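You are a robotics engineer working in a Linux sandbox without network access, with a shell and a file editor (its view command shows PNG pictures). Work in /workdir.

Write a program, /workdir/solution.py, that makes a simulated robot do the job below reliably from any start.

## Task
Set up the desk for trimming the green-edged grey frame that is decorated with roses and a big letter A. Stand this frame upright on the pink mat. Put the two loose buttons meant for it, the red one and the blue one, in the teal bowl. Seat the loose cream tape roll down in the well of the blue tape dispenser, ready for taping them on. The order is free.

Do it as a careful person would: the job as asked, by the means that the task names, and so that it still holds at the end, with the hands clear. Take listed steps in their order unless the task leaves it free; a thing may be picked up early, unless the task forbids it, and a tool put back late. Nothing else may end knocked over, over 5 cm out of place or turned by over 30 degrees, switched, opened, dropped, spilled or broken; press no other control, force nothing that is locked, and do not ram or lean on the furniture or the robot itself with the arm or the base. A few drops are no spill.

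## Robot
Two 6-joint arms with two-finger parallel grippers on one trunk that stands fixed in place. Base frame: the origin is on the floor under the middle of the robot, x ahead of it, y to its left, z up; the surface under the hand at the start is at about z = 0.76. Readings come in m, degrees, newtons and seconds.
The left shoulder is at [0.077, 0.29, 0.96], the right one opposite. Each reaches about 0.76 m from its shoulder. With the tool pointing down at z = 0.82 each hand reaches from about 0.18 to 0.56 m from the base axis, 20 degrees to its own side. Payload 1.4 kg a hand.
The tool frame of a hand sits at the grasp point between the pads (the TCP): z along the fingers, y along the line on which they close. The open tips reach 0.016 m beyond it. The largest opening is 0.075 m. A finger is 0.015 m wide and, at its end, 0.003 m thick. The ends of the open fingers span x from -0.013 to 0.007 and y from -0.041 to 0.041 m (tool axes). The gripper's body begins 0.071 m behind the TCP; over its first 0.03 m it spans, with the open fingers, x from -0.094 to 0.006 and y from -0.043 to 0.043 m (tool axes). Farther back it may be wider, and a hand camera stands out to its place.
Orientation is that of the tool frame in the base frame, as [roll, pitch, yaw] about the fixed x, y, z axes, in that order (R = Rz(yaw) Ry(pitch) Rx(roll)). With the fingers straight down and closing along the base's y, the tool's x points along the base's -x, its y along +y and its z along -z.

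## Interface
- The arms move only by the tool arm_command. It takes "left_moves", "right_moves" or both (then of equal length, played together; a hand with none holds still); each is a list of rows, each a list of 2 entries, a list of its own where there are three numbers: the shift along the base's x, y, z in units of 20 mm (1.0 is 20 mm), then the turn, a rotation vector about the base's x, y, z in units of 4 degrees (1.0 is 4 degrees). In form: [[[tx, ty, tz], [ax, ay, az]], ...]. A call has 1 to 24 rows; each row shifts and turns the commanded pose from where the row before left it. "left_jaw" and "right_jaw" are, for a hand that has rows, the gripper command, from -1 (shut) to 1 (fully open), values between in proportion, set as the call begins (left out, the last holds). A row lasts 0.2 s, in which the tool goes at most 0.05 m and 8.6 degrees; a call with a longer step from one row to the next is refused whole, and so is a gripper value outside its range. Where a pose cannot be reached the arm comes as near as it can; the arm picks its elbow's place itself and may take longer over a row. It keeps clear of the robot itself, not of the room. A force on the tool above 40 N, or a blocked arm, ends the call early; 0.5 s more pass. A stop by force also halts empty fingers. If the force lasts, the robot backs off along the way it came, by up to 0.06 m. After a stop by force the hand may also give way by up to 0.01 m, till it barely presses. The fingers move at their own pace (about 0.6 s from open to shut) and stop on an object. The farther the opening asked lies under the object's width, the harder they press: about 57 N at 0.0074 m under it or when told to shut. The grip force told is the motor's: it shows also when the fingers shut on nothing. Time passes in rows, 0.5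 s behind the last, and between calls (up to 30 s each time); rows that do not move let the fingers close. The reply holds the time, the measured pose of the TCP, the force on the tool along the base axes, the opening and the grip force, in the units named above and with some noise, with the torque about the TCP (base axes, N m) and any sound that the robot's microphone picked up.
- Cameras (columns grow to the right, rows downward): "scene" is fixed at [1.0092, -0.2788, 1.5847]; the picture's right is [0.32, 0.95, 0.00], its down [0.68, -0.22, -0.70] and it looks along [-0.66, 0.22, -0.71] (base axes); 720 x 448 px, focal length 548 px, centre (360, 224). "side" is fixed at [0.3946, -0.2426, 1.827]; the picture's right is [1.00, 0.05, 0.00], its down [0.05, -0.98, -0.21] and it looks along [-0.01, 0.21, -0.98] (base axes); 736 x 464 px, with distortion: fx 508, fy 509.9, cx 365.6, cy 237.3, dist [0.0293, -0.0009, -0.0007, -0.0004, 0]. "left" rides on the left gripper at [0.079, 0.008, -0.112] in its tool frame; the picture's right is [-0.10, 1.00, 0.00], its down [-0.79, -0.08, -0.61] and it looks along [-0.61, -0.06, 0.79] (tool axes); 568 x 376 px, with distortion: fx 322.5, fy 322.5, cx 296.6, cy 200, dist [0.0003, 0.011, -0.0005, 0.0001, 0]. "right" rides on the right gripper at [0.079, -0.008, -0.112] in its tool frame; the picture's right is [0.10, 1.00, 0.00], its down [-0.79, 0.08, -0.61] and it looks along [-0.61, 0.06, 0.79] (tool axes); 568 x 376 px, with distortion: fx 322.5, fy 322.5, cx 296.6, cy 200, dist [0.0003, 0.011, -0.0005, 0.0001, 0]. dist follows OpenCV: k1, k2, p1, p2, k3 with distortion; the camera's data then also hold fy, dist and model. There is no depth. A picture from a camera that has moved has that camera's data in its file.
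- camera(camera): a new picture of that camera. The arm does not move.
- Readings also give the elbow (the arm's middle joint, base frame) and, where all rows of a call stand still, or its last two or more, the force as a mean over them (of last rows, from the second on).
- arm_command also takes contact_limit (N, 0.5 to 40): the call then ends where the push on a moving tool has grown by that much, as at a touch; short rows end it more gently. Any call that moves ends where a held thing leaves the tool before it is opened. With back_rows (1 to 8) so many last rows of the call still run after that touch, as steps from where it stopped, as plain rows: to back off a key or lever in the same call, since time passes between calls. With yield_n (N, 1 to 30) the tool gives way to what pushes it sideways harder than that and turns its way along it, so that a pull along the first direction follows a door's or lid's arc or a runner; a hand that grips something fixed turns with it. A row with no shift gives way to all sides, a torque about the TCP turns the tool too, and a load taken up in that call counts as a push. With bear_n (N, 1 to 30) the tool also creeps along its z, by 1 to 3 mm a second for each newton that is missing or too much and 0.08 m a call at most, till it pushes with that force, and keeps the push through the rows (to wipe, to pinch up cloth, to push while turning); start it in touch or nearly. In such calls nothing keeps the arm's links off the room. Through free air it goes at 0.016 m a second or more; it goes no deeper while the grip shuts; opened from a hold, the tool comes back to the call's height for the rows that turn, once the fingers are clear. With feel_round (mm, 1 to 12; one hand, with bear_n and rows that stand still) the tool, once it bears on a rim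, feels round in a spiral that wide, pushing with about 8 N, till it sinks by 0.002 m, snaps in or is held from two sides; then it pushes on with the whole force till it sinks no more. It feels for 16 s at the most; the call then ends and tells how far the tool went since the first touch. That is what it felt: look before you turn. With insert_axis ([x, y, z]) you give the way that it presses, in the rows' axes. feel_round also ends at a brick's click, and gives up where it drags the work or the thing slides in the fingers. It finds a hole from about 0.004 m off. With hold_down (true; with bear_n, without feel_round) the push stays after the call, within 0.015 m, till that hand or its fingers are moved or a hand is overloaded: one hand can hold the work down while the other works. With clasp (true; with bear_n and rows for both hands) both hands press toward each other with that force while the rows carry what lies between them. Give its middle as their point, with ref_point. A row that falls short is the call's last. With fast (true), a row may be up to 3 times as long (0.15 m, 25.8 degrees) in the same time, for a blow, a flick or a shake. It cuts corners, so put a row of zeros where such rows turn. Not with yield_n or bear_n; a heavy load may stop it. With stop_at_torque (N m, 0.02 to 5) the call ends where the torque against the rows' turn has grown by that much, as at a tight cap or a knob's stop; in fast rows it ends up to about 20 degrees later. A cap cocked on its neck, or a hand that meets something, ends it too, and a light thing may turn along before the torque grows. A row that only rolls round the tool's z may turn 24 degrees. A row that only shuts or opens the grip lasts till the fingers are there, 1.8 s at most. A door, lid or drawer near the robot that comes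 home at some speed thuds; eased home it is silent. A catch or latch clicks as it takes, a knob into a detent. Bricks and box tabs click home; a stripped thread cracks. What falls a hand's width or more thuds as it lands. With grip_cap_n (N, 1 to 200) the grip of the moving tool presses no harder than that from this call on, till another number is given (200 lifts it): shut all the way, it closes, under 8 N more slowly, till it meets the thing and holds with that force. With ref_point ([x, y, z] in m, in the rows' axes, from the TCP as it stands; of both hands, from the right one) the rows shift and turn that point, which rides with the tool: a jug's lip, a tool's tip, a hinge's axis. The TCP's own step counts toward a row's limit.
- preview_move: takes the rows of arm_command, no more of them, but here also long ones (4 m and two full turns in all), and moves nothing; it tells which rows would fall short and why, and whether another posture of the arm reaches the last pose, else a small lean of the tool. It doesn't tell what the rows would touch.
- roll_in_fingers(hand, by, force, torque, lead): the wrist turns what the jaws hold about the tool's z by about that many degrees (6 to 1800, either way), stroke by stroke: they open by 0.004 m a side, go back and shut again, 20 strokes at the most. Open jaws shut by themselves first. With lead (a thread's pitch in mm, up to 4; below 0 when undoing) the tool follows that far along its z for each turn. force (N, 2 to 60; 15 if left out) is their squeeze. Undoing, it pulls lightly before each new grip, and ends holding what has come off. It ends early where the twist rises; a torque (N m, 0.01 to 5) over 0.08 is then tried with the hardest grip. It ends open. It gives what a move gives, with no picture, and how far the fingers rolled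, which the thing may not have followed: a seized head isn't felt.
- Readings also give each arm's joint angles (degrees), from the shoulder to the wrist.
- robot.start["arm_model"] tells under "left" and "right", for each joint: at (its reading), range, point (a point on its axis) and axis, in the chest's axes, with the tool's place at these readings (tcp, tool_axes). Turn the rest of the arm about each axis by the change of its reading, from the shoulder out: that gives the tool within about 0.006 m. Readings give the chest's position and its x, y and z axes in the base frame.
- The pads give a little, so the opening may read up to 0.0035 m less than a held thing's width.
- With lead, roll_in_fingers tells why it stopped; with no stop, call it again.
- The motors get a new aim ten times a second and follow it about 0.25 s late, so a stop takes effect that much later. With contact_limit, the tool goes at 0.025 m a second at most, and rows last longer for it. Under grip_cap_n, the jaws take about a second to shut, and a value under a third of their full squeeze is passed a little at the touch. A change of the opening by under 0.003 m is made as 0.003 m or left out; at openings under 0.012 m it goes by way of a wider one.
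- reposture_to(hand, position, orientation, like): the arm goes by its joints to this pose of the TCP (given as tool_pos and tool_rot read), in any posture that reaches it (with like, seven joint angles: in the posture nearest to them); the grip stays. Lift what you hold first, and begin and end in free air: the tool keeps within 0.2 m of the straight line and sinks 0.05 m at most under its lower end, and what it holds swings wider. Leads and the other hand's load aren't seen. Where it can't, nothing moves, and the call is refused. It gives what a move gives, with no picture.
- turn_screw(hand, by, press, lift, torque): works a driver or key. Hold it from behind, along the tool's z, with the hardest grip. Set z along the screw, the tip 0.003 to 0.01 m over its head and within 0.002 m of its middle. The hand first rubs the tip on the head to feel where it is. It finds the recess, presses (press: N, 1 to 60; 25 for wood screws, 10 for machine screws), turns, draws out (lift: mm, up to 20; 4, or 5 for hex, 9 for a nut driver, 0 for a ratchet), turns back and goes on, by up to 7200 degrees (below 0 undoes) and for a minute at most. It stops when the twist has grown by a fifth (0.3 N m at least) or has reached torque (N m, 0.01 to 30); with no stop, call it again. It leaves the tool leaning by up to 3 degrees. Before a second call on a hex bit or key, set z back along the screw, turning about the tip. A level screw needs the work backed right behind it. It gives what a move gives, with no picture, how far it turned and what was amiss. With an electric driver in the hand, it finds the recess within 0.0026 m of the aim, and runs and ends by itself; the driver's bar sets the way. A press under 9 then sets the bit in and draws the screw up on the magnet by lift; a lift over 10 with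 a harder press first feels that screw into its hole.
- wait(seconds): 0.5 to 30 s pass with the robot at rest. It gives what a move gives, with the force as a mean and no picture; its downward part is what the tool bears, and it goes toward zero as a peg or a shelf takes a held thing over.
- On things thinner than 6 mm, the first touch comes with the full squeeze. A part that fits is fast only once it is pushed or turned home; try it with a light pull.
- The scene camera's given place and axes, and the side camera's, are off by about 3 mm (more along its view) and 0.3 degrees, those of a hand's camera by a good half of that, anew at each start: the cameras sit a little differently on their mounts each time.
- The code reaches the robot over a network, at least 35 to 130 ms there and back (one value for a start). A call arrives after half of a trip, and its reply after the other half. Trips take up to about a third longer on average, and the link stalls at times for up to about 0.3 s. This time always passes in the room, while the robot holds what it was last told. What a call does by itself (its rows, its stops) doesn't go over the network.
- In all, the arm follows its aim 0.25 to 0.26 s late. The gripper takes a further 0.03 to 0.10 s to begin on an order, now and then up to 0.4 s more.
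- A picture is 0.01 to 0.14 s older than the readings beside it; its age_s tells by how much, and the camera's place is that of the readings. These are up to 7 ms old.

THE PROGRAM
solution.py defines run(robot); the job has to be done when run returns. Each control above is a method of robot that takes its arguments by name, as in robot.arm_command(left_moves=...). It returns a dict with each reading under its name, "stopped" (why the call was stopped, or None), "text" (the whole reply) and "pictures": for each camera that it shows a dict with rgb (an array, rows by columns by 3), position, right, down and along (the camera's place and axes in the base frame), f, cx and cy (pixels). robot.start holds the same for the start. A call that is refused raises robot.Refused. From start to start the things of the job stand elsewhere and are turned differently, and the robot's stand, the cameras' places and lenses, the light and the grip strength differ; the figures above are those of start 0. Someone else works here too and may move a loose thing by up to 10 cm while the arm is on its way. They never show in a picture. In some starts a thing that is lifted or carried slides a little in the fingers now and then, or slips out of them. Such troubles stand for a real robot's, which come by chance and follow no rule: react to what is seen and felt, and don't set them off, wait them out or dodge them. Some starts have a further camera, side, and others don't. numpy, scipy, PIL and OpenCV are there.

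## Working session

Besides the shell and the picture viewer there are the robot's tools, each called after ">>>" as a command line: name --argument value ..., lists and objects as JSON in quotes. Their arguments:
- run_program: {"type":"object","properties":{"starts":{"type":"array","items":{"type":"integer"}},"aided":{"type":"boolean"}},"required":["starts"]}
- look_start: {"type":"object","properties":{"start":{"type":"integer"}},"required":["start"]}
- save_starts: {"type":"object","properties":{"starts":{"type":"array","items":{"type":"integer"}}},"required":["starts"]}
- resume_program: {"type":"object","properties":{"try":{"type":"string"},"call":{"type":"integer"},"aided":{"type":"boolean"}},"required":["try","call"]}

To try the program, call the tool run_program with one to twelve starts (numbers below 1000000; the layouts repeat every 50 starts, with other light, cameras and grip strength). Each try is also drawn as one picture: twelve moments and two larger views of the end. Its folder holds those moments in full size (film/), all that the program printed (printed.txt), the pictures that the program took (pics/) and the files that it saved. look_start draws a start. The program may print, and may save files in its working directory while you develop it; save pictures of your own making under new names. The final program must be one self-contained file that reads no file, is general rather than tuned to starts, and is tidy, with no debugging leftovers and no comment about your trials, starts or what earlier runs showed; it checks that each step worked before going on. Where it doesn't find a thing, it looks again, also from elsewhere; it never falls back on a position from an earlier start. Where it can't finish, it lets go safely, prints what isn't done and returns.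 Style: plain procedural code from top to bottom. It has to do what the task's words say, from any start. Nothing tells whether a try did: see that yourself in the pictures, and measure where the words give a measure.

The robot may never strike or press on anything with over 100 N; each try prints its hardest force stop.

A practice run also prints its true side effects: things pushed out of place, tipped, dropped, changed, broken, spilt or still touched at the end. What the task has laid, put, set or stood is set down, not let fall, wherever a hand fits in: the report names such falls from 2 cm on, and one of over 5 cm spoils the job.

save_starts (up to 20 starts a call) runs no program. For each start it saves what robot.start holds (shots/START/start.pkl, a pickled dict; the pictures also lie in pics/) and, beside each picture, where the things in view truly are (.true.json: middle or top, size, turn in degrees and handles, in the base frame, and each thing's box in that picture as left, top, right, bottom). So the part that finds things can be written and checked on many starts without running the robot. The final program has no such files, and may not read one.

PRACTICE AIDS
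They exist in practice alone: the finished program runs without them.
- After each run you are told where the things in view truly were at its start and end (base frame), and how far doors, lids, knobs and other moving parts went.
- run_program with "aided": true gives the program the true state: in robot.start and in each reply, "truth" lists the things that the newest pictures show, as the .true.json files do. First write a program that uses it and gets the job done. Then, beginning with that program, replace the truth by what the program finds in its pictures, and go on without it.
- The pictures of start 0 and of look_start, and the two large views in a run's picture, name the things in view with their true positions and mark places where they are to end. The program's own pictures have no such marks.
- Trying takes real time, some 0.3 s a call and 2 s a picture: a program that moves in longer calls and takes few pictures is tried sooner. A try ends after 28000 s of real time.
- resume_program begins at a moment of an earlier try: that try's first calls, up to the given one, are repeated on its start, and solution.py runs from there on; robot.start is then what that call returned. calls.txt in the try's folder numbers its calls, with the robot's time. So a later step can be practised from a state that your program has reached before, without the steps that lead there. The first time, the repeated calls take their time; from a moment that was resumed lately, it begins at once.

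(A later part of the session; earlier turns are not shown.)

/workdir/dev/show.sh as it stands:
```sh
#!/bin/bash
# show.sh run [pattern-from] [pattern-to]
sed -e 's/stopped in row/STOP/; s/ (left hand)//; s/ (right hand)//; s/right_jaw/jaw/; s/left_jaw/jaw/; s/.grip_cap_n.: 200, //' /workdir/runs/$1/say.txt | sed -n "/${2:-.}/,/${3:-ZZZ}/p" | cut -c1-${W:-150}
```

```bash
cd /workdir/dev; ls; wc -l src/*.py; ls inject.txt; cat wrapper.py; cat build.py; cat brief.sh
```

```text
__pycache__
base0.py
base1.py
brief.sh
build.py
cache.py
common.py
e1.py
e2.py
e_fix1.py
e_fix2.py
e_fix3.py
edit.py
ev.py
evr.sh
evs.py
evv.py
exp1.py
exp2.py
fallback1.py
final.py
hooks.py
kin.py
lib.py
mkviews.py
pics.py
reg.py
regall.py
sh.py
show.sh
snap.py
src
src_v1
src_v2
src_v3
src_v4
t1.py
t10.py
t10h.py
t11.py
t2.py
t20.py
t21.py
t22.py
t23.py
t24.py
t25.py
t3.py
t30.py
t31.py
t32.py
t33.py
t4.py
t40.py
t41.py
t42.py
t43.py
t44.py
t45.py
t46.py
t47.py
t48.py
t5.py
t50.py
t51.py
t52.py
t53.py
t54.py
t55.py
t6.py
t60.py
t61.py
t62.py
t63.py
t64.py
t65.py
t66.py
t67.py
t68.py
t69.py
t7.py
t8.py
t9.py
wrapper.py
  286 src/p1.py
  233 src/p2.py
  265 src/p3.py
   63 src/p4.py
   25 src/p4a.py
  245 src/p5.py
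  484 src/p6.py
 1601 total
import sys; sys.path.insert(0,'/workdir/dev')
from hooks import dev_run
def run(robot): dev_run(robot)
"""build the self-contained solution from the parts"""
from lib import *
import re
s=source(['p1','p2','p3','p4','p5','p6'])
s=s.replace('def note(*words):\n    pass\n\n\n','')
s=s.replace('    if close or moved or here[1] < SURE:\n        note(','        note(')
s=re.sub(r'^ *note\(.*\n','',s,flags=re.M)
s=re.sub(r'^.*# dev\n','',s,flags=re.M)
assert 'note(' not in s
compile(s,'s','exec')
open('/workdir/dev/final.py','w').write(s); print(len(s.splitlines()),'lines')
#!/bin/bash
# brief.sh RUNPREFIX : unusual events only
for d in /workdir/runs/$1_*; do r=$(basename $d); echo "== $r $(./show.sh $r | grep '^PLAN' | awk '{printf "%s%s%s ", substr($2,1,2), ($3=="button"?substr($4,1,1):substr($3,1,1)), ($0~/STOPOVER/?">":"")}') $(./show.sh $r | grep -E '^down.*true' | sed -E 's/.*true (\[[^]]*\]).*/\1/' | tr -d '\n')"; W=200 ./show.sh $r | grep -E 'blocked|setback|FAILED|True|UNPL|STOP |left the|thud|fell' | cut -c1-130; donels: cannot access 'inject.txt': No such file or directory
```

```bash
cd /workdir/dev; cat src/p1.py src/p2.py
```

```text
"""Stand the decorated frame on the pink mat, seat the tape roll, put two buttons in the bowl.

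Places are kept in the frame of the scene camera. Each picture of a hand's camera is laid onto the
wood grain that this camera sees, which tells where the hand truly is. Things are found by fitting
simple models of their colours and edges to the pictures.
"""
import cv2
import numpy as np
from scipy import ndimage
from scipy.spatial import cKDTree
from scipy.spatial.transform import Rotation

DESK = 0.76
X, Y, Z = np.eye(3)
NOTHING = np.zeros((0, 3))
SIDE = {"left": 1.0, "right": -1.0}
OTHER = {"left": "right", "right": "left"}
state = {}
arms = {}
things = {}
rng = np.random.default_rng(0)


# ---------------------------------------------------------------- geometry

def unit(v):
    return v / np.linalg.norm(v, axis=-1, keepdims=True)


def pose(rotation=np.eye(3), place=(0.0, 0.0, 0.0)):
    """4 x 4 poses from rotations and places, with any leading axes."""
    shape = np.broadcast_shapes(np.shape(rotation)[:-2], np.shape(place)[:-1])
    T = np.zeros(shape + (4, 4))
    T[..., :3, :3], T[..., :3, 3], T[..., 3, 3] = rotation, place, 1
    return T


def shift(by):
    return pose(place=by)


def twist(x):
    """Poses from a shift (m) and a rotation vector (rad)."""
    x = np.asarray(x, float)
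    rotation = Rotation.from_rotvec(x.reshape(-1, 6)[:, 3:]).as_matrix()
    return pose(rotation.reshape(x.shape[:-1] + (3, 3)), x[..., :3])


def untwist(T):
    turns = Rotation.from_matrix(T[..., :3, :3].reshape(-1, 3, 3)).as_rotvec()
    return np.concatenate([T[..., :3, 3], turns.reshape(T.shape[:-2] + (3,))], -1)


def turn(axis, degrees):
    vector = np.radians(degrees)[..., None] * axis
    return twist(np.concatenate([0 * vector, vector], -1))


def inverse(T):
    rotation = np.swapaxes(T[..., :3, :3], -1, -2)
    return pose(rotation, -(rotation @ T[..., :3, 3:])[..., 0])


def difference(T, base):
    """The shift and the rotation vector, in base axes, that lead from the pose base to T."""
    return np.concatenate([T[..., :3, 3] - base[:3, 3], untwist(T @ inverse(base))[..., 3:]], -1)


def carry(T, points):
    return points @ np.swapaxes(T[..., :3, :3], -1, -2) + T[..., None, :3, 3]


def standing(x, y, yaw):
    return shift(np.stack(np.broadcast_arrays(x, y, DESK), -1)) @ turn(Z, yaw)


def block(*axes):
    return np.stack(np.meshgrid(*axes, indexing="ij"), -1).reshape(-1, len(axes))


def span(low, high, step):
    return np.linspace(low, high, int(round((high - low) / step)) + 1)


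# ---------------------------------------------------------------- the arms

UPPER_ARM, FOREARM, WRIST, HAND, CRANK, BEND = 0.264, 0.2522, 0.0739, 0.1664, 0.044, np.radians(13.76)
LOW = np.array([-148.0, -88, 24, -88, 2, -118])
HIGH = np.array([173.0, 118, 175, 88, 178, 118])
PARK = np.array([-50.0, -10, 80, 80, 90, 0])


def arm_plane(azimuth, pitch):
    """A direction in the arm's upright plane, pitched from straight up, and that plane's normal."""
    out = np.stack([np.cos(azimuth), np.sin(azimuth), 0 * azimuth], -1)
    return np.sin(pitch)[..., None] * out + np.cos(pitch)[..., None] * Z, np.cross(Z, out)


def shoulder(hand):
    return np.array([0.06, 0.3 * SIDE[hand], 0.96])


def chain(hand, q):
    """Tool pose, elbow and wrist at the joint angles q."""
    side, q = SIDE[hand], np.radians(q)
    azimuth, pitch = -side * q[..., 0], q[..., 1:4].sum(-1)
    along, normal = arm_plane(azimuth, pitch)
    across = np.cross(normal, along)
    elbow = shoulder(hand) + 0.02 * np.cross(normal, Z) + UPPER_ARM * arm_plane(azimuth, q[..., 1])[0]
    wrist = elbow + FOREARM * arm_plane(azimuth, q[..., 1] + q[..., 2] - BEND)[0]
    swing, roll = side * (q[..., 4:5] - np.pi / 2), -side * q[..., 5:6]
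    z = np.cos(swing) * along + np.sin(swing) * normal
    x = np.cos(roll) * across + np.sin(roll) * np.cross(z, across)
    tool = pose(np.stack([x, np.cross(z, x), z], -1), wrist + WRIST * along + HAND * z + CRANK * x)
    return tool, elbow, wrist


def solve_joints(hand, T):
    """Joint angles for the tool pose T, NaN where it is out of reach."""
    side, x, z = SIDE[hand], T[..., :3, 0], T[..., :3, 2]
    v = T[..., :3, 3] - HAND * z - CRANK * x - shoulder(hand)
    azimuth = np.arctan2(v[..., 1], v[..., 0])
    pitch = np.arctan2(z[..., 0] * np.cos(azimuth) + z[..., 1] * np.sin(azimuth), z[..., 2]) % (2 * np.pi)
    along, normal = arm_plane(azimuth, pitch)
    across = np.cross(normal, along)
    out, up = np.hypot(v[..., 0], v[..., 1]) - 0.02 - WRIST * np.sin(pitch), v[..., 2] - WRIST * np.cos(pitch)
    cosine = (out**2 + up**2 - UPPER_ARM**2 - FOREARM**2) / (2 * UPPER_ARM * FOREARM)
    elbow = np.arccos(np.where(np.abs(cosine) < 1, cosine, np.nan))
    lift = np.arctan2(out, up) - np.arctan2(FOREARM * np.sin(elbow), UPPER_ARM + FOREARM * np.cos(elbow))
    swing = np.arcsin(np.clip((z * normal).sum(-1), -1, 1))
    roll = np.arctan2((x * np.cross(z, across)).sum(-1), (x * across).sum(-1))
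    return np.degrees(np.stack([-side * azimuth, lift, elbow + BEND, pitch - lift - elbow - BEND,
                                np.pi / 2 + side * swing, -side * roll], -1))


def margin(q):
    """Degrees left to the nearest joint limit."""
    return np.nan_to_num(np.minimum(q - LOW, HIGH - q).min(-1), nan=-99.0)


# How far an arm may lie off its readings: six joint offsets, a twist of the whole arm about the
# middle of the desk, and a twist of the tool that holds only near the present posture.
ERROR_SPREAD = np.array([1.5, 1.5, 2, 3, 2.5, 2] + [0.007] * 2 + [0.004] + [0.007] * 3 + [0.0015] * 3 + [0.005] * 3)
MIDDLE = shift([0.45, 0, DESK])


def true_pose(hand, q, error=None):
    error = arms[hand]["error"] if error is None else error
    whole = MIDDLE @ twist(error[..., 6:12]) @ inverse(MIDDLE)
    return whole @ chain(hand, q + error[..., :6])[0] @ twist(error[..., 12:])


def joints_for(hand, T):
    """The joint readings at which the tool truly has the pose T."""
    error = arms[hand]["error"]
    whole = MIDDLE @ twist(error[6:12]) @ inverse(MIDDLE)
    return solve_joints(hand, inverse(whole) @ T @ inverse(twist(error[12:]))) - error[:6]


def joints(hand):
    return np.array(state["reply"][hand + "_joint angles"])[[0, 1, 3, 4, 5, 6]]


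def tool(hand):
    return true_pose(hand, joints(hand))


def gap(hand):
    return state["reply"][hand + "_finger_gap"]


def send(hand, aims, **options):
    """Play a list of joint aims as rows. False if the arm did not get through them."""
    arm = arms[hand]
    for first in range(0, len(aims), 24):
        part = aims[first:first + 24]
        T = chain(hand, np.vstack([arm["aim"], part]))[0]
        shifts = np.diff(T[:, :3, 3], axis=0) / 0.02
        turns = np.degrees(untwist(T[1:] @ inverse(T[:-1]))[:, 3:]) / 4
        rows = np.stack([shifts, turns], 1).tolist()
        try:
            state["reply"] = state["robot"].arm_command(**{hand + "_moves": rows}, **options)
        except state["robot"].Refused:
            return False
        arm["aim"] = part[-1]
        if state["reply"]["stopped"] or np.abs(joints(hand) - arm["aim"]).max() > 9:
            arm["aim"], arm["drag"] = joints(hand), np.zeros(6)
            return False
    return True


def friction(q):
    """Degrees by which the joints trail their aims; the shoulder trails more as it reaches out."""
    return np.array([0.2, 0.48 + 0.007 * max(q[1], 0), 0.33, 0.33, 0.35, 0.3])


def follow(hand, path, speed, exact=False):
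    """Go through these joint readings, easing in and out and leading each joint by its friction.

    With exact, whatever else now lies between aim and reading is taken to last.
    """
    arm, path = arms[hand], np.vstack([joints(hand), path])
    if np.isnan(path).any():
        return False
    path = np.vstack([np.linspace(a, b, 12, endpoint=False) for a, b in zip(path, path[1:])] + [path[-1]])
    offset, drags = arm["aim"] - path[0] - arm["drag"], [arm["drag"]]
    for q, change in zip(path, np.diff(path, axis=0)):
        drags.append(np.clip(drags[-1] + 3 * change, -friction(q), friction(q)))
    aims = path + drags + offset * np.linspace(1, float(exact), len(path))[:, None]
    T = chain(hand, aims)[0]
    steps = untwist(inverse(T[:-1]) @ T[1:])
    length = np.maximum(np.linalg.norm(steps[:, :3], axis=1), 0.33 * np.linalg.norm(steps[:, 3:], axis=1))
    done = np.r_[0, np.cumsum(length + 1e-9)]
    count = int(done[-1] / (0.2 * speed)) + 3
    pace = np.minimum(np.minimum(np.arange(count), np.arange(count)[::-1]) + 1, 3)
    marks = np.r_[np.cumsum(pace) / pace.sum(), 1] * done[-1]
    arm["drag"] = drags[-1]
    return send(hand, np.stack([np.interp(marks, done, column) for column in aims.T], 1))


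def line(hand, start, end, count=6):
    """Joint readings along the straight way between two tool poses."""
    part = np.linspace(0, 1, count + 1)[1:, None]
    T = start @ twist(part * untwist(inverse(start) @ end))
    return joints_for(hand, T)


def slide(hand, end, speed=0.05, exact=True):
    path = line(hand, tool(hand), end)
    return margin(path).min() > -3 and follow(hand, np.clip(path, LOW - 3, HIGH), speed, exact)


def trim(hand, goal, tolerance, tries=5):
    """Correct the tool's pose. A small miss across the desk is left to the wrist, which sticks least."""
    for _ in range(tries):
        q, T = joints(hand), tool(hand)
        miss = difference(goal, T)
        if np.linalg.norm(miss * [1, 1, 1, 0.08, 0.08, 0.12]) > tolerance + 0.0045:
            moved = slide(hand, goal)
        elif np.hypot(*miss[:2]) > tolerance:
            wrist = np.eye(6)[3:5]
            slope = (true_pose(hand, q + wrist) - T)[:, :3, 3] * [1, 1, 0.3]
            moved = follow(hand, [q + 0.75 * (miss[:3] * [1, 1, 0.3]) @ np.linalg.pinv(slope) @ wrist], 0.05, exact=True)
        else:
            break
        if not moved:
            break
    return np.linalg.norm(difference(goal, tool(hand))[:3]) < tolerance + 0.006


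def sink(hand, goal, beyond=0.0):
    """Lower the tool in short steps to the goal's place, and up to beyond further, till it bears on something.

    Gives the height over the goal at which it ends.
    """
    lowest, lag = goal[2, 3] - beyond, 0.0
    for _ in range(12):
        T = tool(hand)
        height = max(T[2, 3] - 0.01, lowest)
        if T[2, 3] < lowest + 0.0015 or not slide(hand, pose(T[:3, :3], np.r_[goal[:2, 3], height]), 0.04):
            break
        lag += tool(hand)[2, 3] - height
        if lag > 0.012 or (lag > 0.003 and state["reply"][hand + "_contact_force"][2] > 3.8):
            break
    return tool(hand)[2, 3] - goal[2, 3]


def steer(hand, place, point=np.zeros(3), gain=0.8):
    """Take a point that rides with the tool to the height of a place, and most of the way toward it across the desk.

    The arm only goes straight down or up. The rest is left to the wrist, which sticks least.
    """
    q, T = joints(hand), tool(hand)
    ways = np.vstack([(solve_joints(hand, shift(-0.004 * Z) @ chain(hand, q)[0]) - q), np.eye(6)[3:5]])
    here = carry(T, point[None])[0]
    slope = carry(true_pose(hand, q + ways), point[None])[:, 0] - here
    amounts = np.linalg.solve(slope @ slope.T + 0.0006**2 * np.diag([0, 1, 1]), slope @ ((place - here) * [gain, gain, 1]))
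    amounts[0] *= place[2] < here[2] - 0.001
    return follow(hand, [q + amounts @ ways], 0.04, exact=True)


def set_fingers(hand, opening, rows=1, **options):
    options[hand + "_jaw"] = float(np.clip(opening / 0.0375 - 1, -1, 1))
    return send(hand, np.tile(arms[hand]["aim"], (rows, 1)), **options)


# ---------------------------------------------------------------- pictures

CELL = 0.0015
GRID = block(np.arange(0.05, 1.0, CELL), np.arange(-0.65, 0.65, CELL), [DESK]).reshape(634, -1, 3)
FINGER = [[(0.007, 0.015, 0.003), (-0.004, 0.015, 0.003), (0.009, -0.03, 0.016), (-0.038, -0.03, 0.014)],
          [(0.009, -0.03, 0.016), (-0.038, -0.03, 0.014), (0.011, -0.072, 0.03), (-0.09, -0.066, 0.026)]]


def blur(image, sigma):
    return cv2.GaussianBlur(image, (0, 0), sigma)


def project(picture, points):
    """Pixels of points in the picture; far outside it for points that are not in front of it."""
    c = ((points - picture["pose"][:3, 3]) @ picture["pose"][:3, :3]).astype(np.float32)
    depth = np.maximum(c[..., 2], 0.005)
    x, y = np.clip(c[..., 0] / depth, -3, 3), np.clip(c[..., 1] / depth, -3, 3)
    k1, k2, p1, p2, k3 = picture["lens"]
    r2 = np.minimum(x * x + y * y, 2)
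    gain = 1 + r2 * (k1 + r2 * (k2 + r2 * k3))
    u = picture["f"] * (x * gain + 2 * p1 * x * y + p2 * (r2 + 2 * x * x)) + picture["cx"]
    v = picture["fy"] * (y * gain + 2 * p2 * x * y + p1 * (r2 + 2 * y * y)) + picture["cy"]
    return np.stack([u, v], -1).astype(np.float32)


def sample(image, pixels, smooth=cv2.INTER_LINEAR):
    """The image at the pixels (rows by columns by 2), zero outside it."""
    return cv2.remap(image, pixels, None, smooth)


def ramp(value, zero, one):
    return np.clip((value - zero) / (one - zero), 0, 1)


def hues(rgb):
    """Logarithms of red over green and of blue over green, and the brightness."""
    r, g, b = np.moveaxis(blur(rgb.astype(np.float32), 0.7) + 8, -1, 0)
    return np.log(r / g), np.log(b / g), (r + g + b) / 3 - 8


def gripper_mask(picture, hand):
    """1 where the hand's camera sees past its own gripper."""
    mask = np.ones(picture["rgb"].shape[:2], np.uint8)
    T = picture["pose"] @ inverse(arms[hand]["mount"])
    parts = [block([-0.094, 0.012], [-0.052, 0.052], [-0.068, -0.085])]
    for side in (-1, 1):
        parts += [np.array([(x, side * (gap(hand) / 2 + y), z) for x, z, thick in part for y in (0, thick)])
                  for part in FINGER]
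    for part in parts:
        cv2.fillConvexPoly(mask, cv2.convexHull(np.rint(project(picture, carry(T, part))).astype(np.int32)), 0)
    return cv2.erode(mask, np.ones((9, 9), np.uint8))


def arms_mask(picture):
    """1 where a fixed camera sees past both arms."""
    mask = np.ones(picture["rgb"].shape[:2], np.uint8)
    for hand in SIDE:
        centres, radii = arm_balls(hand, joints(hand), gap(hand))
        sizes = picture["f"] * radii / np.linalg.norm(centres - picture["pose"][:3, 3], axis=1)
        for pixel, size in zip(project(picture, centres), sizes):
            cv2.circle(mask, (int(pixel[0]), int(pixel[1])), int(size) + 2, 0, -1)
    return mask


def unpack(raw):
    u, _, vt = np.linalg.svd(np.array([raw["right"], raw["down"], raw["along"]]).T)
    lens = raw.get("dist")
    return {"rgb": np.asarray(raw["rgb"]), "pose": pose(u @ vt, raw["position"]), "f": float(raw["f"]),
            "fy": float(raw.get("fy", raw["f"])), "cx": float(raw["cx"]), "cy": float(raw["cy"]),
            "lens": [0.0] * 5 if lens is None else [float(k) for k in lens]}


def footprint(picture, points):
    """The length on the desk that one pixel covers at these points."""
    eye = picture["pose"][:3, 3]
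    return ((points - eye) ** 2).sum(-1) / (eye[2] - DESK) / picture["f"]


def seen_part(picture):
    """The slice of GRID that the picture shows sharply enough."""
    coarse = GRID[::8, ::8]
    i, j = np.nonzero(sample(picture["open"], project(picture, coarse)) * (footprint(picture, coarse) < 0.005))
    if not len(i):
        return np.s_[:32, :32]
    return np.s_[max(0, 8 * i.min() - 16):8 * i.max() + 16, max(0, 8 * j.min() - 16):8 * j.max() + 16]


def grain(picture, part):
    """The fine pattern of the desk and the mat as seen from above, and where it is valid."""
    points = GRID[part]
    pixels, size = project(picture, points), footprint(picture, points)
    r, g, b = np.moveaxis(blur(picture["rgb"].astype(np.float32), 0.8) + 1, -1, 0)
    flat = ((r > 45) & (r > 1.04 * g) & (r > 1.3 * b) & ((r > 1.9 * b) | (r > 130))).astype(np.uint8)
    flat = cv2.morphologyEx(flat, cv2.MORPH_CLOSE, np.ones((7, 7), np.uint8)) * picture["open"]
    flat = cv2.erode(flat, np.ones((3, 3), np.uint8), borderValue=0)
    valid = (sample(flat, pixels, cv2.INTER_NEAREST) * (size < 0.005)).astype(np.float32)
    light = picture["rgb"].astype(np.float32) @ np.float32([0.15, 0.7, 0.15])
    typical = np.median(size[valid > 0]) if valid.any() else CELL
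    if typical < CELL:
        light = blur(light, 0.5 * CELL / typical)
    light = np.log(sample(light, pixels, cv2.INTER_CUBIC).clip(0) + 10)

    def mean(image, sigma):
        return blur(image * valid, sigma) / (blur(valid, sigma) + 1e-4)

    detail = mean(light, 0.9) - mean(light, 3.5)
    return detail / np.sqrt(mean(detail**2, 5) + 0.008**2) * valid, valid


def add_to_map(picture):
    part = seen_part(picture)
    pattern, valid = grain(picture, part)
    weight = blur(valid, 2) * valid * (CELL / np.maximum(footprint(picture, GRID[part]), CELL)) ** 2
    total = state["weight"][part] + weight
    state["map"][part] += (pattern - state["map"][part]) * weight / (total + 1e-6)
    state["weight"][part] = total


def desk_motion(points, eye):
    """How what a camera sees at these desk points moves with a twist of the camera about its eye."""
    rays = points - eye
    slides = np.stack([axis - np.outer(rays @ axis / rays[:, 2], Z) for axis in (X, Y)], 1)
    return np.concatenate([slides, np.cross(rays[:, None], slides)], -1)


def nudge(picture, by):
    picture["pose"] = pose(twist(by)[:3, :3] @ picture["pose"][:3, :3], picture["pose"][:3, 3] + by[:3])


def match_patches(picture, reach, spread):
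    """Move the picture's pose to where most of its patches agree with the map, within reach cells."""
    part, half = seen_part(picture), 12
    pattern, valid = grain(picture, part)
    known = np.pad(state["map"], reach)[part[0].start or 0:, part[1].start or 0:]
    valid = valid * (state["weight"][part] > 0)
    corners = [(i, j) for i in range(0, len(valid) - 2 * half, half) for j in range(0, valid.shape[1] - 2 * half, half)
               if valid[i:i + 2 * half, j:j + 2 * half].mean() > 0.6]
    if len(corners) < 8:
        return
    corners = np.array(corners)[rng.permutation(len(corners))[:250]]
    wide = 2 * (half + reach)
    fits = np.array([cv2.matchTemplate(known[i:i + wide, j:j + wide], pattern[i:i + 2 * half, j:j + 2 * half],
                                       cv2.TM_CCOEFF_NORMED) for i, j in corners]).clip(0) ** 2
    motion = desk_motion(GRID[part][tuple(corners.T + half)], picture["pose"][:3, 3]) / CELL
    prior, count = np.diag(spread**-2), len(corners)

    def agreement(twists, table):
        cells = np.rint(twists @ motion.reshape(-1, 6).T).astype(int).reshape(len(twists), count, 2) + reach
        inside = ((cells >= 0) & (cells <= 2 * reach)).all(-1)
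        cells = cells.clip(0, 2 * reach)
        return (table[np.arange(count), cells[..., 0], cells[..., 1]] * inside).mean(1)

    peaks = np.stack(np.unravel_index(fits.reshape(count, -1).argmax(1), fits.shape[1:]), -1) - reach
    trust = (fits.max((1, 2)) - fits.mean((1, 2))) ** 2 + 1e-9
    picks = rng.choice(count, (3000, 3), p=trust / trust.sum())
    rows = motion[picks].reshape(-1, 6, 6).transpose(0, 2, 1)
    twists = np.linalg.solve(rows @ rows.transpose(0, 2, 1) + prior, rows @ peaks[picks].reshape(-1, 6, 1))[..., 0]
    stir = np.linalg.cholesky(np.linalg.inv(np.einsum("pab,pac->bc", motion, motion) / count + 4 * prior))
    widened = ndimage.maximum_filter(fits, (1, 3, 3))
    for step in np.repeat([1.0, 0.5, 0.25], 3):
        twists = twists[np.argsort(-agreement(twists, widened if step == 1 else fits))[:30]]
        twists = np.vstack([twists, twists[rng.integers(30, size=400)] + step * rng.normal(size=(400, 6)) @ stir.T])
    nudge(picture, twists[agreement(twists, fits).argmax()])


def register(picture, spread):
    """Lay the picture onto the map of the grain. Gives the covariance of its new pose, or None."""
    before = picture["pose"]
    if spread[3:].max() > 0.015:
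        match_patches(picture, 36, spread)
    match_patches(picture, 12, spread)
    part = seen_part(picture)
    known = state["map"][part]
    for _ in range(5):
        pattern, valid = grain(picture, part)
        valid = cv2.erode(valid * (state["weight"][part] > 0), np.ones((3, 3), np.uint8))
        energy = blur(known**2 * valid, 7) * blur(pattern**2 * valid, 7)
        weight = valid * ramp(blur(known * pattern * valid, 7) / np.sqrt(energy + 1e-4), 0.35, 0.75)
        used = weight > 0
        slope = np.stack(np.gradient((known + pattern) / 2, CELL), -1)[used]
        rows = np.einsum("pa,pab->pb", slope, desk_motion(GRID[part][used], picture["pose"][:3, 3]))
        information = rows.T * weight[used] @ rows + np.diag(spread**-2)
        nudge(picture, 1.3 * np.linalg.solve(information, rows.T * weight[used] @ (pattern - known)[used]))
    picture["quality"] = weight.sum() / max(valid.sum(), 1)
    picture["area"] = weight.sum() * CELL**2
    if picture["quality"] < 0.22 or picture["area"] < 0.001:
        picture["pose"] = before
        return None
    return 20 * np.linalg.inv(information) + np.diag([0.0004] * 3 + [0.0015] * 3) ** 2


def place_hand_picture(hand, picture):
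    """Find the true pose of a hand's picture, and learn the arm's error from it (a Kalman filter)."""
    arm = arms[hand]
    q = solve_joints(hand, picture["pose"] @ inverse(arm["mount"]))
    keep = np.r_[np.ones(12), np.full(6, 0.93 * np.exp(-np.linalg.norm(q - arm["seen_at"]) / 40))]
    arm["error"], arm["seen_at"] = arm["error"] * keep, q
    arm["doubt"] = arm["doubt"] * np.outer(keep, keep) + np.diag((1 - keep**2) * ERROR_SPREAD**2)
    expected = picture["pose"] = true_pose(hand, q) @ arm["mount"]
    picture["open"] = gripper_mask(picture, hand)
    slope = difference(true_pose(hand, q, arm["error"] + 1e-4 * np.eye(18)) @ arm["mount"], expected).T / 1e-4
    doubt = slope @ arm["doubt"] @ slope.T
    noise = register(picture, 1.5 * np.sqrt(np.diag(doubt)))
    picture["placed"] = False
    if noise is not None:
        miss = difference(picture["pose"], expected)
        picture["miss"] = miss
        picture["chi"] = miss @ np.linalg.solve(doubt + noise, miss)
        picture["placed"] = picture["chi"] < 35 + 400 * max(picture["quality"] - 0.6, 0)
    if picture["placed"]:
        gain, before = arm["doubt"] @ slope.T @ np.linalg.inv(doubt + noise), arm["error"]
        for _ in range(3):
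            miss = difference(picture["pose"], true_pose(hand, q) @ arm["mount"])
            arm["error"] = before + gain @ (miss + slope @ (arm["error"] - before))
        arm["doubt"] = arm["doubt"] - gain @ slope @ arm["doubt"]
    picture["pose"] = true_pose(hand, q) @ arm["mount"]


def look(camera):
    picture = unpack(state["robot"].camera(camera=camera)["pictures"][camera])
    picture["camera"] = camera
    if camera in SIDE:
        place_hand_picture(camera, picture)
    else:
        picture["pose"] = state["fixed"].get(camera, picture["pose"])
        picture["open"] = arms_mask(picture)
    return picture


def fixed_views():
    return [look(camera) for camera in state["fixed"]]
```

```bash
cd /workdir/dev; cat src/p3.py src/p4.py
```

```text
# ---------------------------------------------------------------- what the things look like

COLOURS = {
    "red": lambda a, b, light: ramp(a, 0.7, 1.0) * ramp(b + 0.45 * a, -0.35, -0.1) * ramp(b, 0.1, -0.02),
    "blue": lambda a, b, light: ramp(b - 0.5 * a, -0.1, 0.2) * ramp(a, 0.35, 0.15),
    "glare": lambda a, b, light: ramp(light, 150, 200) * ramp(b, -0.3, -0.15) * ramp(b, 0.3, 0.15),
    "glossy red": lambda *hue: np.maximum(COLOURS["red"](*hue), 0.6 * COLOURS["glare"](*hue)),
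    "glossy blue": lambda *hue: np.maximum(COLOURS["blue"](*hue), 0.6 * COLOURS["glare"](*hue)),
    "teal": lambda a, b, light: ramp(a, 0.12, -0.03) * ramp(b, -0.5, -0.3) * ramp(b + a, 0.05, -0.1) * ramp(light, 15, 35),
    "pink": lambda a, b, light: ramp(a, 0.08, 0.2) * ramp(b, -0.05, 0.04) * ramp(light, 40, 70),
    "pale": lambda a, b, light: ramp(a, 0.22, 0.06) * ramp(b, -0.35, -0.15) * ramp(light, 50, 100),
    "grey": lambda a, b, light: ramp(np.abs(a - 0.1), 0.3, 0.15) * ramp(b, -0.5, -0.3) * ramp(light, 250, 220),
    "green": lambda a, b, light: ramp(a, 0.35, 0.2) * ramp(b, -0.15, -0.3) * ramp(light, 190, 140),
    "cream": lambda a, b, light: ramp(a, 0.5, 0.3) * ramp(b, -0.7, -0.45) * ramp(b, 0.03, -0.03) * ramp(light, 60, 110),
    "brown": lambda a, b, light: ramp(a, 0.1, 0.3) * ramp(b, -0.05, -0.2) * ramp(light, 130, 80),
    "dark": lambda a, b, light: ramp(light, 90, 45) * ramp(b, -0.9, -0.55),
    "busy": lambda a, b, light: ramp(blur(np.hypot(*np.gradient(np.log(light + 25))), 0.8), 0.05, 0.11),
    "wood": lambda a, b, light: ramp(a, 0.0, 0.1) * ramp(b + 0.7 * a, -0.12, -0.27) * ramp(light, 20, 35),
    "ground": lambda *hue: np.maximum(COLOURS["wood"](*hue), COLOURS["pink"](*hue)),
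}


def ring(radius, count, height=0.0):
    angles = (np.arange(count) + 0.5) * 2 * np.pi / count
    return np.stack([radius * np.cos(angles), radius * np.sin(angles), np.full(count, height)], 1)


def spots(colour, weight, points, facing=Z, least=0.1):
    """Points that show a colour (or, with a weight below 0, don't) to an eye that they face."""
    points = np.asarray(points, float)
    return colour, weight / len(points), points, np.broadcast_to(facing, points.shape), least


def edges(points, along, facing, least=-0.15, most=2.0, weight=1.0):
    """Rows of point, direction, normal, the range of the cosine to the eye in which it shows, and weight."""
    return np.column_stack([points, np.broadcast_to(along, points.shape), np.broadcast_to(unit(facing), points.shape),
                            np.tile([least, most, weight], (len(points), 1))])


def straight(start, end, facing, step=0.005, **options):
    start, end = np.array(start, float), np.array(end, float)
    count = max(1, round(np.linalg.norm(end - start) / step))
    return edges(start + (np.arange(count)[:, None] + 0.5) / count * (end - start), unit(end - start), facing, **options)


def button_model(colour):
    return {"spots": [spots("glossy " + colour, 1, np.vstack([ring(0.004, 3, 0.004), ring(0.008, 7, 0.004)])),
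                      spots("glossy " + colour, -1, ring(0.018, 10))],
            "edges": edges(ring(0.011, 16, 0.003), np.cross(Z, ring(1, 16)), Z),
            "body": np.vstack([ring(0.011, 12, 0.004), [0.004 * Z]]), "step": 0.006, "yaws": [0.0]}


def bowl_model():
    wall = [ring(radius, 60, height) for radius, height in
            [(0.012, 0.008), (0.024, 0.009), (0.034, 0.013), (0.043, 0.021), (0.05, 0.032), (0.055, 0.042), (0.058, 0.046)]]
    return {"spots": [spots("teal", 1, np.vstack([ring(0.02, 6, 0.046), ring(0.042, 14, 0.046)])),
                      spots("teal", -1, ring(0.075, 16, 0.046))],
            "edges": edges(ring(0.0565, 40, 0.046), np.cross(Z, ring(1, 40)), Z),
            "body": np.vstack(wall), "step": 0.012, "yaws": [0.0]}


ROLL_RADIUS, ROLL_WIDTH = 0.0255, 0.019


def roll_model():
    """The origin is on the desk under the roll; its axle runs along x."""
    centre, out, half = ROLL_RADIUS * Z, ring(1, 24)[:, [2, 0, 1]], ROLL_WIDTH / 2
    upper, around = out[out[:, 2] > 0.3], np.cross(X, out)
    marks = [spots("cream", 1, centre + ROLL_RADIUS * upper + x * X, upper) for x in (-0.005, 0.005)]
    marks += [spots("busy", -1, centre + ROLL_RADIUS * upper + x * X, upper, 0.6) for x in (-0.002, 0.002)]
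    marks.append(spots("cream", -1, ring(0.042, 10, ROLL_RADIUS)))
    lines = [edges(centre + ROLL_RADIUS * normals + x * X, X, normals, -0.09, 0.09)
             for normals in [ring(1, 36)[:, [2, 0, 1]]] for x in (-0.006, 0, 0.006)]
    for side in (-X, X):
        marks.append(spots("dark", 0.5, centre + 0.008 * out[::4] + half * side, side, 0.25))
        marks.append(spots("dark", 0.15, [centre + 0.014 * side], side, -0.2))
        lines.append(edges(centre + ROLL_RADIUS * out + half * side, around, out + side))
        lines.append(edges(centre + 0.0125 * out[::2] + half * side, around[::2], side, 0.2))
        lines.append(edges(centre + 0.0025 * out[::2] + 0.0135 * side, X, out[::2], -0.26, 0.26, 0.7))
    body = [centre + radius * out + x * X for x in (-half, half) for radius in (ROLL_RADIUS, 0.018)]
    return {"spots": marks, "edges": np.vstack(lines), "step": 0.008, "yaws": np.arange(0.0, 180, 30),
            "body": np.vstack(body + [centre + ROLL_RADIUS * out, [centre - 0.0165 * X, centre + 0.0165 * X]])}


WALL_TOP, BRINK, SEAT = 0.055, 0.0575, 0.0365


def dispenser_model():
    """The origin is on the desk under the middle of the axle's slots; x points away from the cutter."""
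    marks = [spots("pale", 1, block([-0.014, 0.008, 0.018, 0.028], [-0.018, 0.018], [WALL_TOP])),
             spots("pale", 0.6, block([0.036, 0.044], [-0.012, 0, 0.012], [0.049])),
             spots("pale", 0.5, block([-0.057, -0.04], [-0.018, 0.018], [0.047])),
             spots("dark", 0.8, block([-0.014, -0.002, 0.01, 0.02], [-0.005, 0.005], [0.052])),
             spots("cream", 0.4, block([-0.05, -0.04, -0.03], [0.0], [0.0565])),
             spots("pale", -1, block([-0.05, -0.02, 0.01, 0.04], [-0.048, 0.048], [0.04]))]
    lines = [straight((0.029, -0.011, 0.053), (0.029, 0.011, 0.053), Z),
             straight((-0.023, -0.009, 0.0565), (-0.023, 0.009, 0.0565), Z),
             straight((-0.068, -0.01, 0.056), (-0.068, 0.01, 0.056), Z)]
    for s in (-1, 1):
        lines += [straight((x0, s * 0.012, WALL_TOP), (x1, s * 0.012, WALL_TOP), Z)
                  for x0, x1 in [(-0.016, -0.004), (0.004, 0.026)]]
        lines += [straight((x, s * 0.012, WALL_TOP), (x, s * 0.0175, WALL_TOP), Z, 0.002) for x in (-0.0032, 0.0032)]
        lines += [straight((-0.003, s * 0.0175, WALL_TOP), (0.003, s * 0.0175, WALL_TOP), Z, 0.003),
                  straight((-0.058, s * 0.0095, 0.0565), (-0.025, s * 0.0095, 0.0565), Z, 0.008),
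                  straight((-0.016, s * 0.024, 0.054), (0.03, s * 0.024, 0.054), Z + s * Y, 0.008),
                  straight((-0.058, s * 0.0275, 0.002), (0.043, s * 0.0275, 0.002), s * Y, 0.015, least=0.1)]
    body = block(span(-0.068, 0.052, 0.005), span(-0.026, 0.026, 0.0052), [0.01, 0.025, 0.04, WALL_TOP])
    return {"spots": marks, "edges": np.vstack(lines), "body": body, "step": 0.01, "yaws": np.arange(0.0, 360, 20)}


# The frame's board, in the frame's own axes: x across it, y up its slope, z out of its decorated face.
BOARD = shift([0, -0.047, 0]) @ turn(X, 51.0)
FEET = np.array([(-0.069, -0.047, 0), (0, -0.047, 0), (0.069, -0.047, 0), (-0.029, 0.063, 0), (0.021, 0.063, 0)])


def frame_model():
    """The origin is on the desk under the frame's middle; its strut stands toward y."""
    across, up, face = BOARD[:3, :3].T
    heights = span(0.02, 0.16, 0.028)
    marks = [spots("grey", 1, carry(BOARD, block([-0.047, 0.05], [0.1, 0.12, 0.14], [0.011])), face, 0.2),
             spots("grey", 0.6, carry(BOARD, block(span(-0.04, 0.04, 0.02), [0.155], [0.011])), face, 0.2),
             spots("green", 0.7, carry(BOARD, block([-0.064, 0.064], heights, [0.004])), face, 0.2),
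             spots("brown", 0.8, carry(BOARD, block([-0.012, 0.012], [0.05, 0.08, 0.11], [0.012])), face, 0.2),
             spots("ground", -1, carry(BOARD, block([-0.05, 0.05], heights, [0.006])), face, -0.1),
             spots("brown", 1.5, carry(BOARD, block([-0.055, 0, 0.055], heights[1:], [0.0])), -face, 0.15),
             spots("brown", 0.5, [(0, 0.052, 0.02), (0, 0.045, 0.04)], Y, 0.15),
             spots("ground", 1, carry(BOARD, block([-0.09, 0.09], heights[1:], [0.0])), Z, -1)]
    lines = []
    for left, right, top, depth, least in [(-0.069, 0.068, 0.17, 0.003, -2), (-0.057, 0.062, 0.164, 0.012, 0.1)]:
        corners = carry(BOARD, np.array([(left, 0.01, depth), (left, top, depth), (right, top, depth), (right, 0.01, depth)]))
        lines += [straight(a, b, face, 0.012, least=least) for a, b in zip(corners, corners[1:])]
    lines.append(straight(*carry(BOARD, block([-0.055, 0.06], [-0.001], [0.012])), face, 0.015, least=0.1))
    corners = [(-0.024, 0.044, 0.05), (-0.029, 0.063, 0), (0.021, 0.063, 0), (0.017, 0.044, 0.05)]
    lines += [straight(a, b, Y + 0.3 * Z, 0.008, least=0.0) for a, b in zip(corners, corners[1:])]
    board = [block(span(-0.069, 0.069, 0.01), span(0, 0.172, 0.01), [0.0]),
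             block(span(-0.058, 0.058, 0.01), span(0.003, 0.163, 0.01), [0.011]),
             block(span(-0.05, 0.04, 0.01), span(0.015, 0.145, 0.01), [0.025])]
    strut = [(x, 0.063 - 0.035 * t, 0.09 * t) for x in span(-0.029, 0.021, 0.01) for t in span(0, 1, 0.1)]
    return {"spots": marks, "edges": np.vstack(lines), "body": np.vstack([carry(BOARD, np.vstack(board)), strut]),
            "step": 0.018, "yaws": np.arange(0.0, 360, 20)}


def upper_part(model, floor):
    marks = [(colour, weight, points[points[:, 2] > floor], normals[points[:, 2] > floor], least)
             for colour, weight, points, normals, least in model["spots"] if points[:, 2].max() > floor]
    return dict(model, spots=marks, edges=model["edges"][model["edges"][:, 2] > floor])


SEATED_ROLL = upper_part(roll_model(), WALL_TOP - SEAT + ROLL_RADIUS + 0.001)
MODELS = {"frame": frame_model(), "dispenser": dispenser_model(), "bowl": bowl_model(), "roll": roll_model(),
          "red button": button_model("red"), "blue button": button_model("blue")}


# ---------------------------------------------------------------- finding things

def colour_map(picture, colour):
    if colour not in picture:
        picture[colour] = (255 * COLOURS[colour](*hues(picture["rgb"])) * picture["open"]).astype(np.uint8)
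    return picture[colour]


def edge_map(picture, level):
    """Strength and doubled direction of the picture's edges, widened more at each level."""
    if ("edges", level) not in picture:
        image = np.log(blur(picture["rgb"].astype(np.float32), 0.8) + 25)
        image = np.dstack([0.6 * image.mean(-1), image[..., 0] - image[..., 1], image[..., 2] - image[..., 1]])
        down, right = np.gradient(image, axis=(0, 1))
        xx, yy, xy = (right**2).sum(-1), (down**2).sum(-1), (right * down).sum(-1)
        field = np.dstack([xx - yy, 2 * xy]) / (1.5 * blur(xx + yy, 2) + 0.025**2)[..., None]
        field = blur(field * picture["open"][..., None], 0.7 * 2**level) * [1, 1.35, 2.2, 3.5][level]
        picture["edges", level] = (1000 * field).astype(np.int16)
    return picture["edges", level]


def judge(model, pictures, T, detail=None):
    """How well the model fits the pictures at each of the poses T, and in how many pictures it would show.

    Colours always count; edges count too if detail gives the length (m) to which they are to fit.
    """
    colour, colour_seen, edge, edge_seen = np.zeros((4, len(T)))
    for picture in pictures:
        eye = carry(inverse(T), picture["pose"][None, :3, 3])[:, 0]
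        distance = np.linalg.norm(eye, axis=1, keepdims=True)

        def cosine(points, normals):
            return (eye @ normals.T - (points * normals).sum(1)) / distance

        found, shown, due = np.zeros((3, 2, len(T)))
        for name, weight, points, normals, least in model["spots"]:
            pixels, facing = project(picture, carry(T, points)), cosine(points, normals) > least
            found[int(weight < 0)] += weight * (sample(colour_map(picture, name), pixels) * facing).sum(1) / 255
            shown[int(weight < 0)] += abs(weight) * (sample(picture["open"], pixels) * facing).sum(1)
            due[int(weight < 0)] += abs(weight) * facing.sum(1)
        pro = shown[0] / (due[0] + 1e-6)
        contra = (shown[1] + 1e-6 * pro) / (due[1] + 1e-6)
        colour, colour_seen = colour + (found[0] * contra + found[1] * pro) / (due[0] + 1e-6), colour_seen + pro * contra
        if detail is not None and pro.any():
            points, along, normals, limits = np.split(model["edges"], 4, axis=1)
            pixels = project(picture, carry(T, points))
            dx, dy = np.moveaxis(project(picture, carry(T, points + 0.001 * along)) - pixels, -1, 0)
            length, facing = np.hypot(dx, dy) + 1e-6, cosine(points, normals)
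            weight = length * limits[:, 2] * (facing > limits[:, 0]) * (facing < limits[:, 1])
            weight /= weight.sum(1, keepdims=True) + 1e-6
            level = int(np.clip(np.log2(detail * picture["f"] / distance.mean() / 1.2) + 0.5, 0, 3))
            field = sample(edge_map(picture, level), pixels) / 1000
            edge += (weight * (field[..., 0] * (dy**2 - dx**2) - field[..., 1] * 2 * dx * dy) / length**2).sum(1)
            edge_seen += (weight * sample(picture["open"], pixels)).sum(1)
    return colour / (colour_seen + 0.4) + 1.3 * edge / (edge_seen + 0.4), colour_seen


def refine(model, pictures, T, spread, axes=None):
    """Climb from the pose T to the best fit nearby. spread is a twist in the pose axes, or in the thing's own."""
    axes = T if axes is None else axes
    mean, spread, rest = np.zeros(6), np.asarray(spread, float), inverse(axes) @ T
    scale, size = spread, np.abs(model["body"][:, :2]).max()
    for _ in range(8):
        twists = mean + scale * rng.normal(size=(80, 6))
        scores = judge(model, pictures, axes @ twist(twists) @ rest, max(scale[:3].max(), 0.5 * size * scale[3:].max()))[0]
        best = twists[np.argsort(-scores + 0.003 * ((twists / (spread + 1e-9)) ** 2).sum(1))[:10]]
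        scale = 0.35 * scale + 0.65 * np.sqrt(best.var(0) + 0.5 * (best.mean(0) - mean) ** 2)
        mean = best.mean(0)
    T = axes @ twist(mean) @ rest
    (score,), (views,) = judge(model, pictures, T[None], 0.0015)
    return T, score * (views + 0.4) / (views + 0.15)


def search(model, pictures, around, reach, taken=NOTHING, rest=np.eye(4), keep=3):
    """The likeliest pose, and its score, of a thing that rests within reach of a place, but not on the taken points."""
    step, yaws = model["step"], model["yaws"]
    tries = block(*[middle + span(-r, r, step) for middle, r in zip(around, reach)], yaws)
    tries = tries[cKDTree(taken[:, :2]).query(tries[:, :2])[0] > 0.009]
    if not len(tries):
        return standing(*around, 0.0), 0.0
    scores = np.concatenate([judge(model, pictures, standing(*tries[i:i + 4000].T) @ rest)[0]
                             for i in range(0, len(tries), 4000)])
    tries = tries[np.argsort(-scores)[:600]]
    tries = tries[np.argsort(-judge(model, pictures, standing(*tries.T) @ rest, 0.5 * step)[0])]
    spread, fits = [0.6 * step, 0.6 * step, 0, 0, 0, 0.2 * (len(yaws) > 1)], []
    while len(tries) and len(fits) < keep:
        fits.append(refine(model, pictures, standing(*tries[0]) @ rest, spread, standing(*tries[0])))
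        apart = np.abs(tries - tries[0])
        tries = tries[(np.hypot(apart[:, 0], apart[:, 1]) > 2.2 * step) | (np.abs(apart[:, 2] - 180) < 140)]
    return best_of(fits)


def best_of(fits):
    return max(fits, key=lambda fit: fit[1])


def body(name):
    return carry(things[name], MODELS[name]["body"])


def without(picture, points):
    """A copy of the picture in which what lies behind these points counts as hidden."""
    copy = {key: picture[key] for key in ("rgb", "pose", "f", "fy", "cx", "cy", "lens")}
    outline = cv2.convexHull(project(picture, points).astype(np.int32))
    copy["open"] = picture["open"] * cv2.erode(cv2.fillConvexPoly(np.ones_like(picture["open"]), outline, 0), disc(7))
    return copy


def disc(size):
    return cv2.getStructuringElement(cv2.MORPH_ELLIPSE, (size, size))


# ---------------------------------------------------------------- the mat and the clutter

PLAN_CELL = 0.004
PLAN = block(span(0.1, 1.0, PLAN_CELL), span(-0.66, 0.66, PLAN_CELL), [DESK]).reshape(226, -1, 3)


def share_of_views(pictures, colour):
    """For each cell of PLAN, the share of the pictures that see this colour there."""
    pixels = [project(picture, PLAN) for picture in pictures]
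    shown = sum(sample(picture["open"], at) for picture, at in zip(pictures, pixels))
    found = sum(sample(cv2.medianBlur(colour_map(picture, colour), 5), at) / 255 for picture, at in zip(pictures, pixels))
    return found / (shown + 0.1)


def largest_patch(mask, worth=1.0):
    labels, count = ndimage.label(mask)
    if not count:
        return mask
    return (labels == 1 + np.argmax(ndimage.sum(mask * worth, labels, np.arange(count) + 1))).astype(np.uint8)


def filled(mask):
    hull = np.zeros_like(mask)
    return cv2.fillConvexPoly(hull, cv2.convexHull(cv2.findNonZero(mask)), 1) if mask.any() else hull


def map_desk(pictures):
    """Find the free part of the mat, and the clutter: the space through which no camera saw the bare top."""
    pink = share_of_views(pictures, "pink")
    mat = largest_patch(cv2.morphologyEx((pink > 0.6).astype(np.uint8), cv2.MORPH_OPEN, disc(7)), pink)
    if mat.sum() * PLAN_CELL**2 < 0.015:
        return False
    state["mat"] = ndimage.distance_transform_edt(mat) * PLAN_CELL
    wood = (share_of_views(pictures, "wood") > 0.85).astype(np.uint8)
    state["desk"] = ndimage.distance_transform_edt(filled(cv2.morphologyEx(wood, cv2.MORPH_OPEN, disc(11)))) * PLAN_CELL
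    columns = PLAN[::3, ::3]
    voxels = columns.reshape(-1, 1, 3) + span(0.012, 0.228, 0.012)[:, None] * Z
    free = cKDTree(np.vstack([body(name) for name in things])).query(voxels, distance_upper_bound=0.035)[0] < 1
    views = np.zeros(free.shape, int)
    for picture in pictures:
        on_mat = np.zeros_like(picture["open"])
        outline = project(picture, PLAN[mat > 0]).clip(-3000, 3000).astype(np.int32)
        cv2.fillConvexPoly(on_mat, cv2.convexHull(outline), 1)
        bare = np.maximum(colour_map(picture, "wood"), colour_map(picture, "pink") * on_mat)
        bare = cv2.morphologyEx((bare > 110).astype(np.uint8), cv2.MORPH_CLOSE, disc(3))
        pixels = project(picture, voxels)
        free |= sample(cv2.erode(bare, disc(3)), pixels, cv2.INTER_NEAREST) > 0
        views += sample(picture["open"], pixels)
    solid = (~free & (views >= 2)).reshape(columns.shape[:2] + (-1,)) & (state["desk"][::3, ::3, None] > 0.04)
    solid = np.logical_and.accumulate(solid, axis=2)
    lying_on_mat = PLAN[cv2.erode(filled(mat), disc(7)) > mat] + 0.018 * Z
    state["clutter"] = np.vstack([voxels[solid.reshape(free.shape)], lying_on_mat])
    tall = np.kron(solid[..., 2], np.ones((3, 3)))[:PLAN.shape[0], :PLAN.shape[1]]
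    state["aside"] = ndimage.distance_transform_edt(tall == 0) * PLAN_CELL
    return True


def room(table, points):
    """How far inside a region of PLAN the points lie."""
    cells = np.rint((points[..., :2] - PLAN[0, 0, :2]) / PLAN_CELL).astype(int)
    return table[cells[..., 0].clip(0, len(table) - 1), cells[..., 1].clip(0, table.shape[1] - 1)]
```

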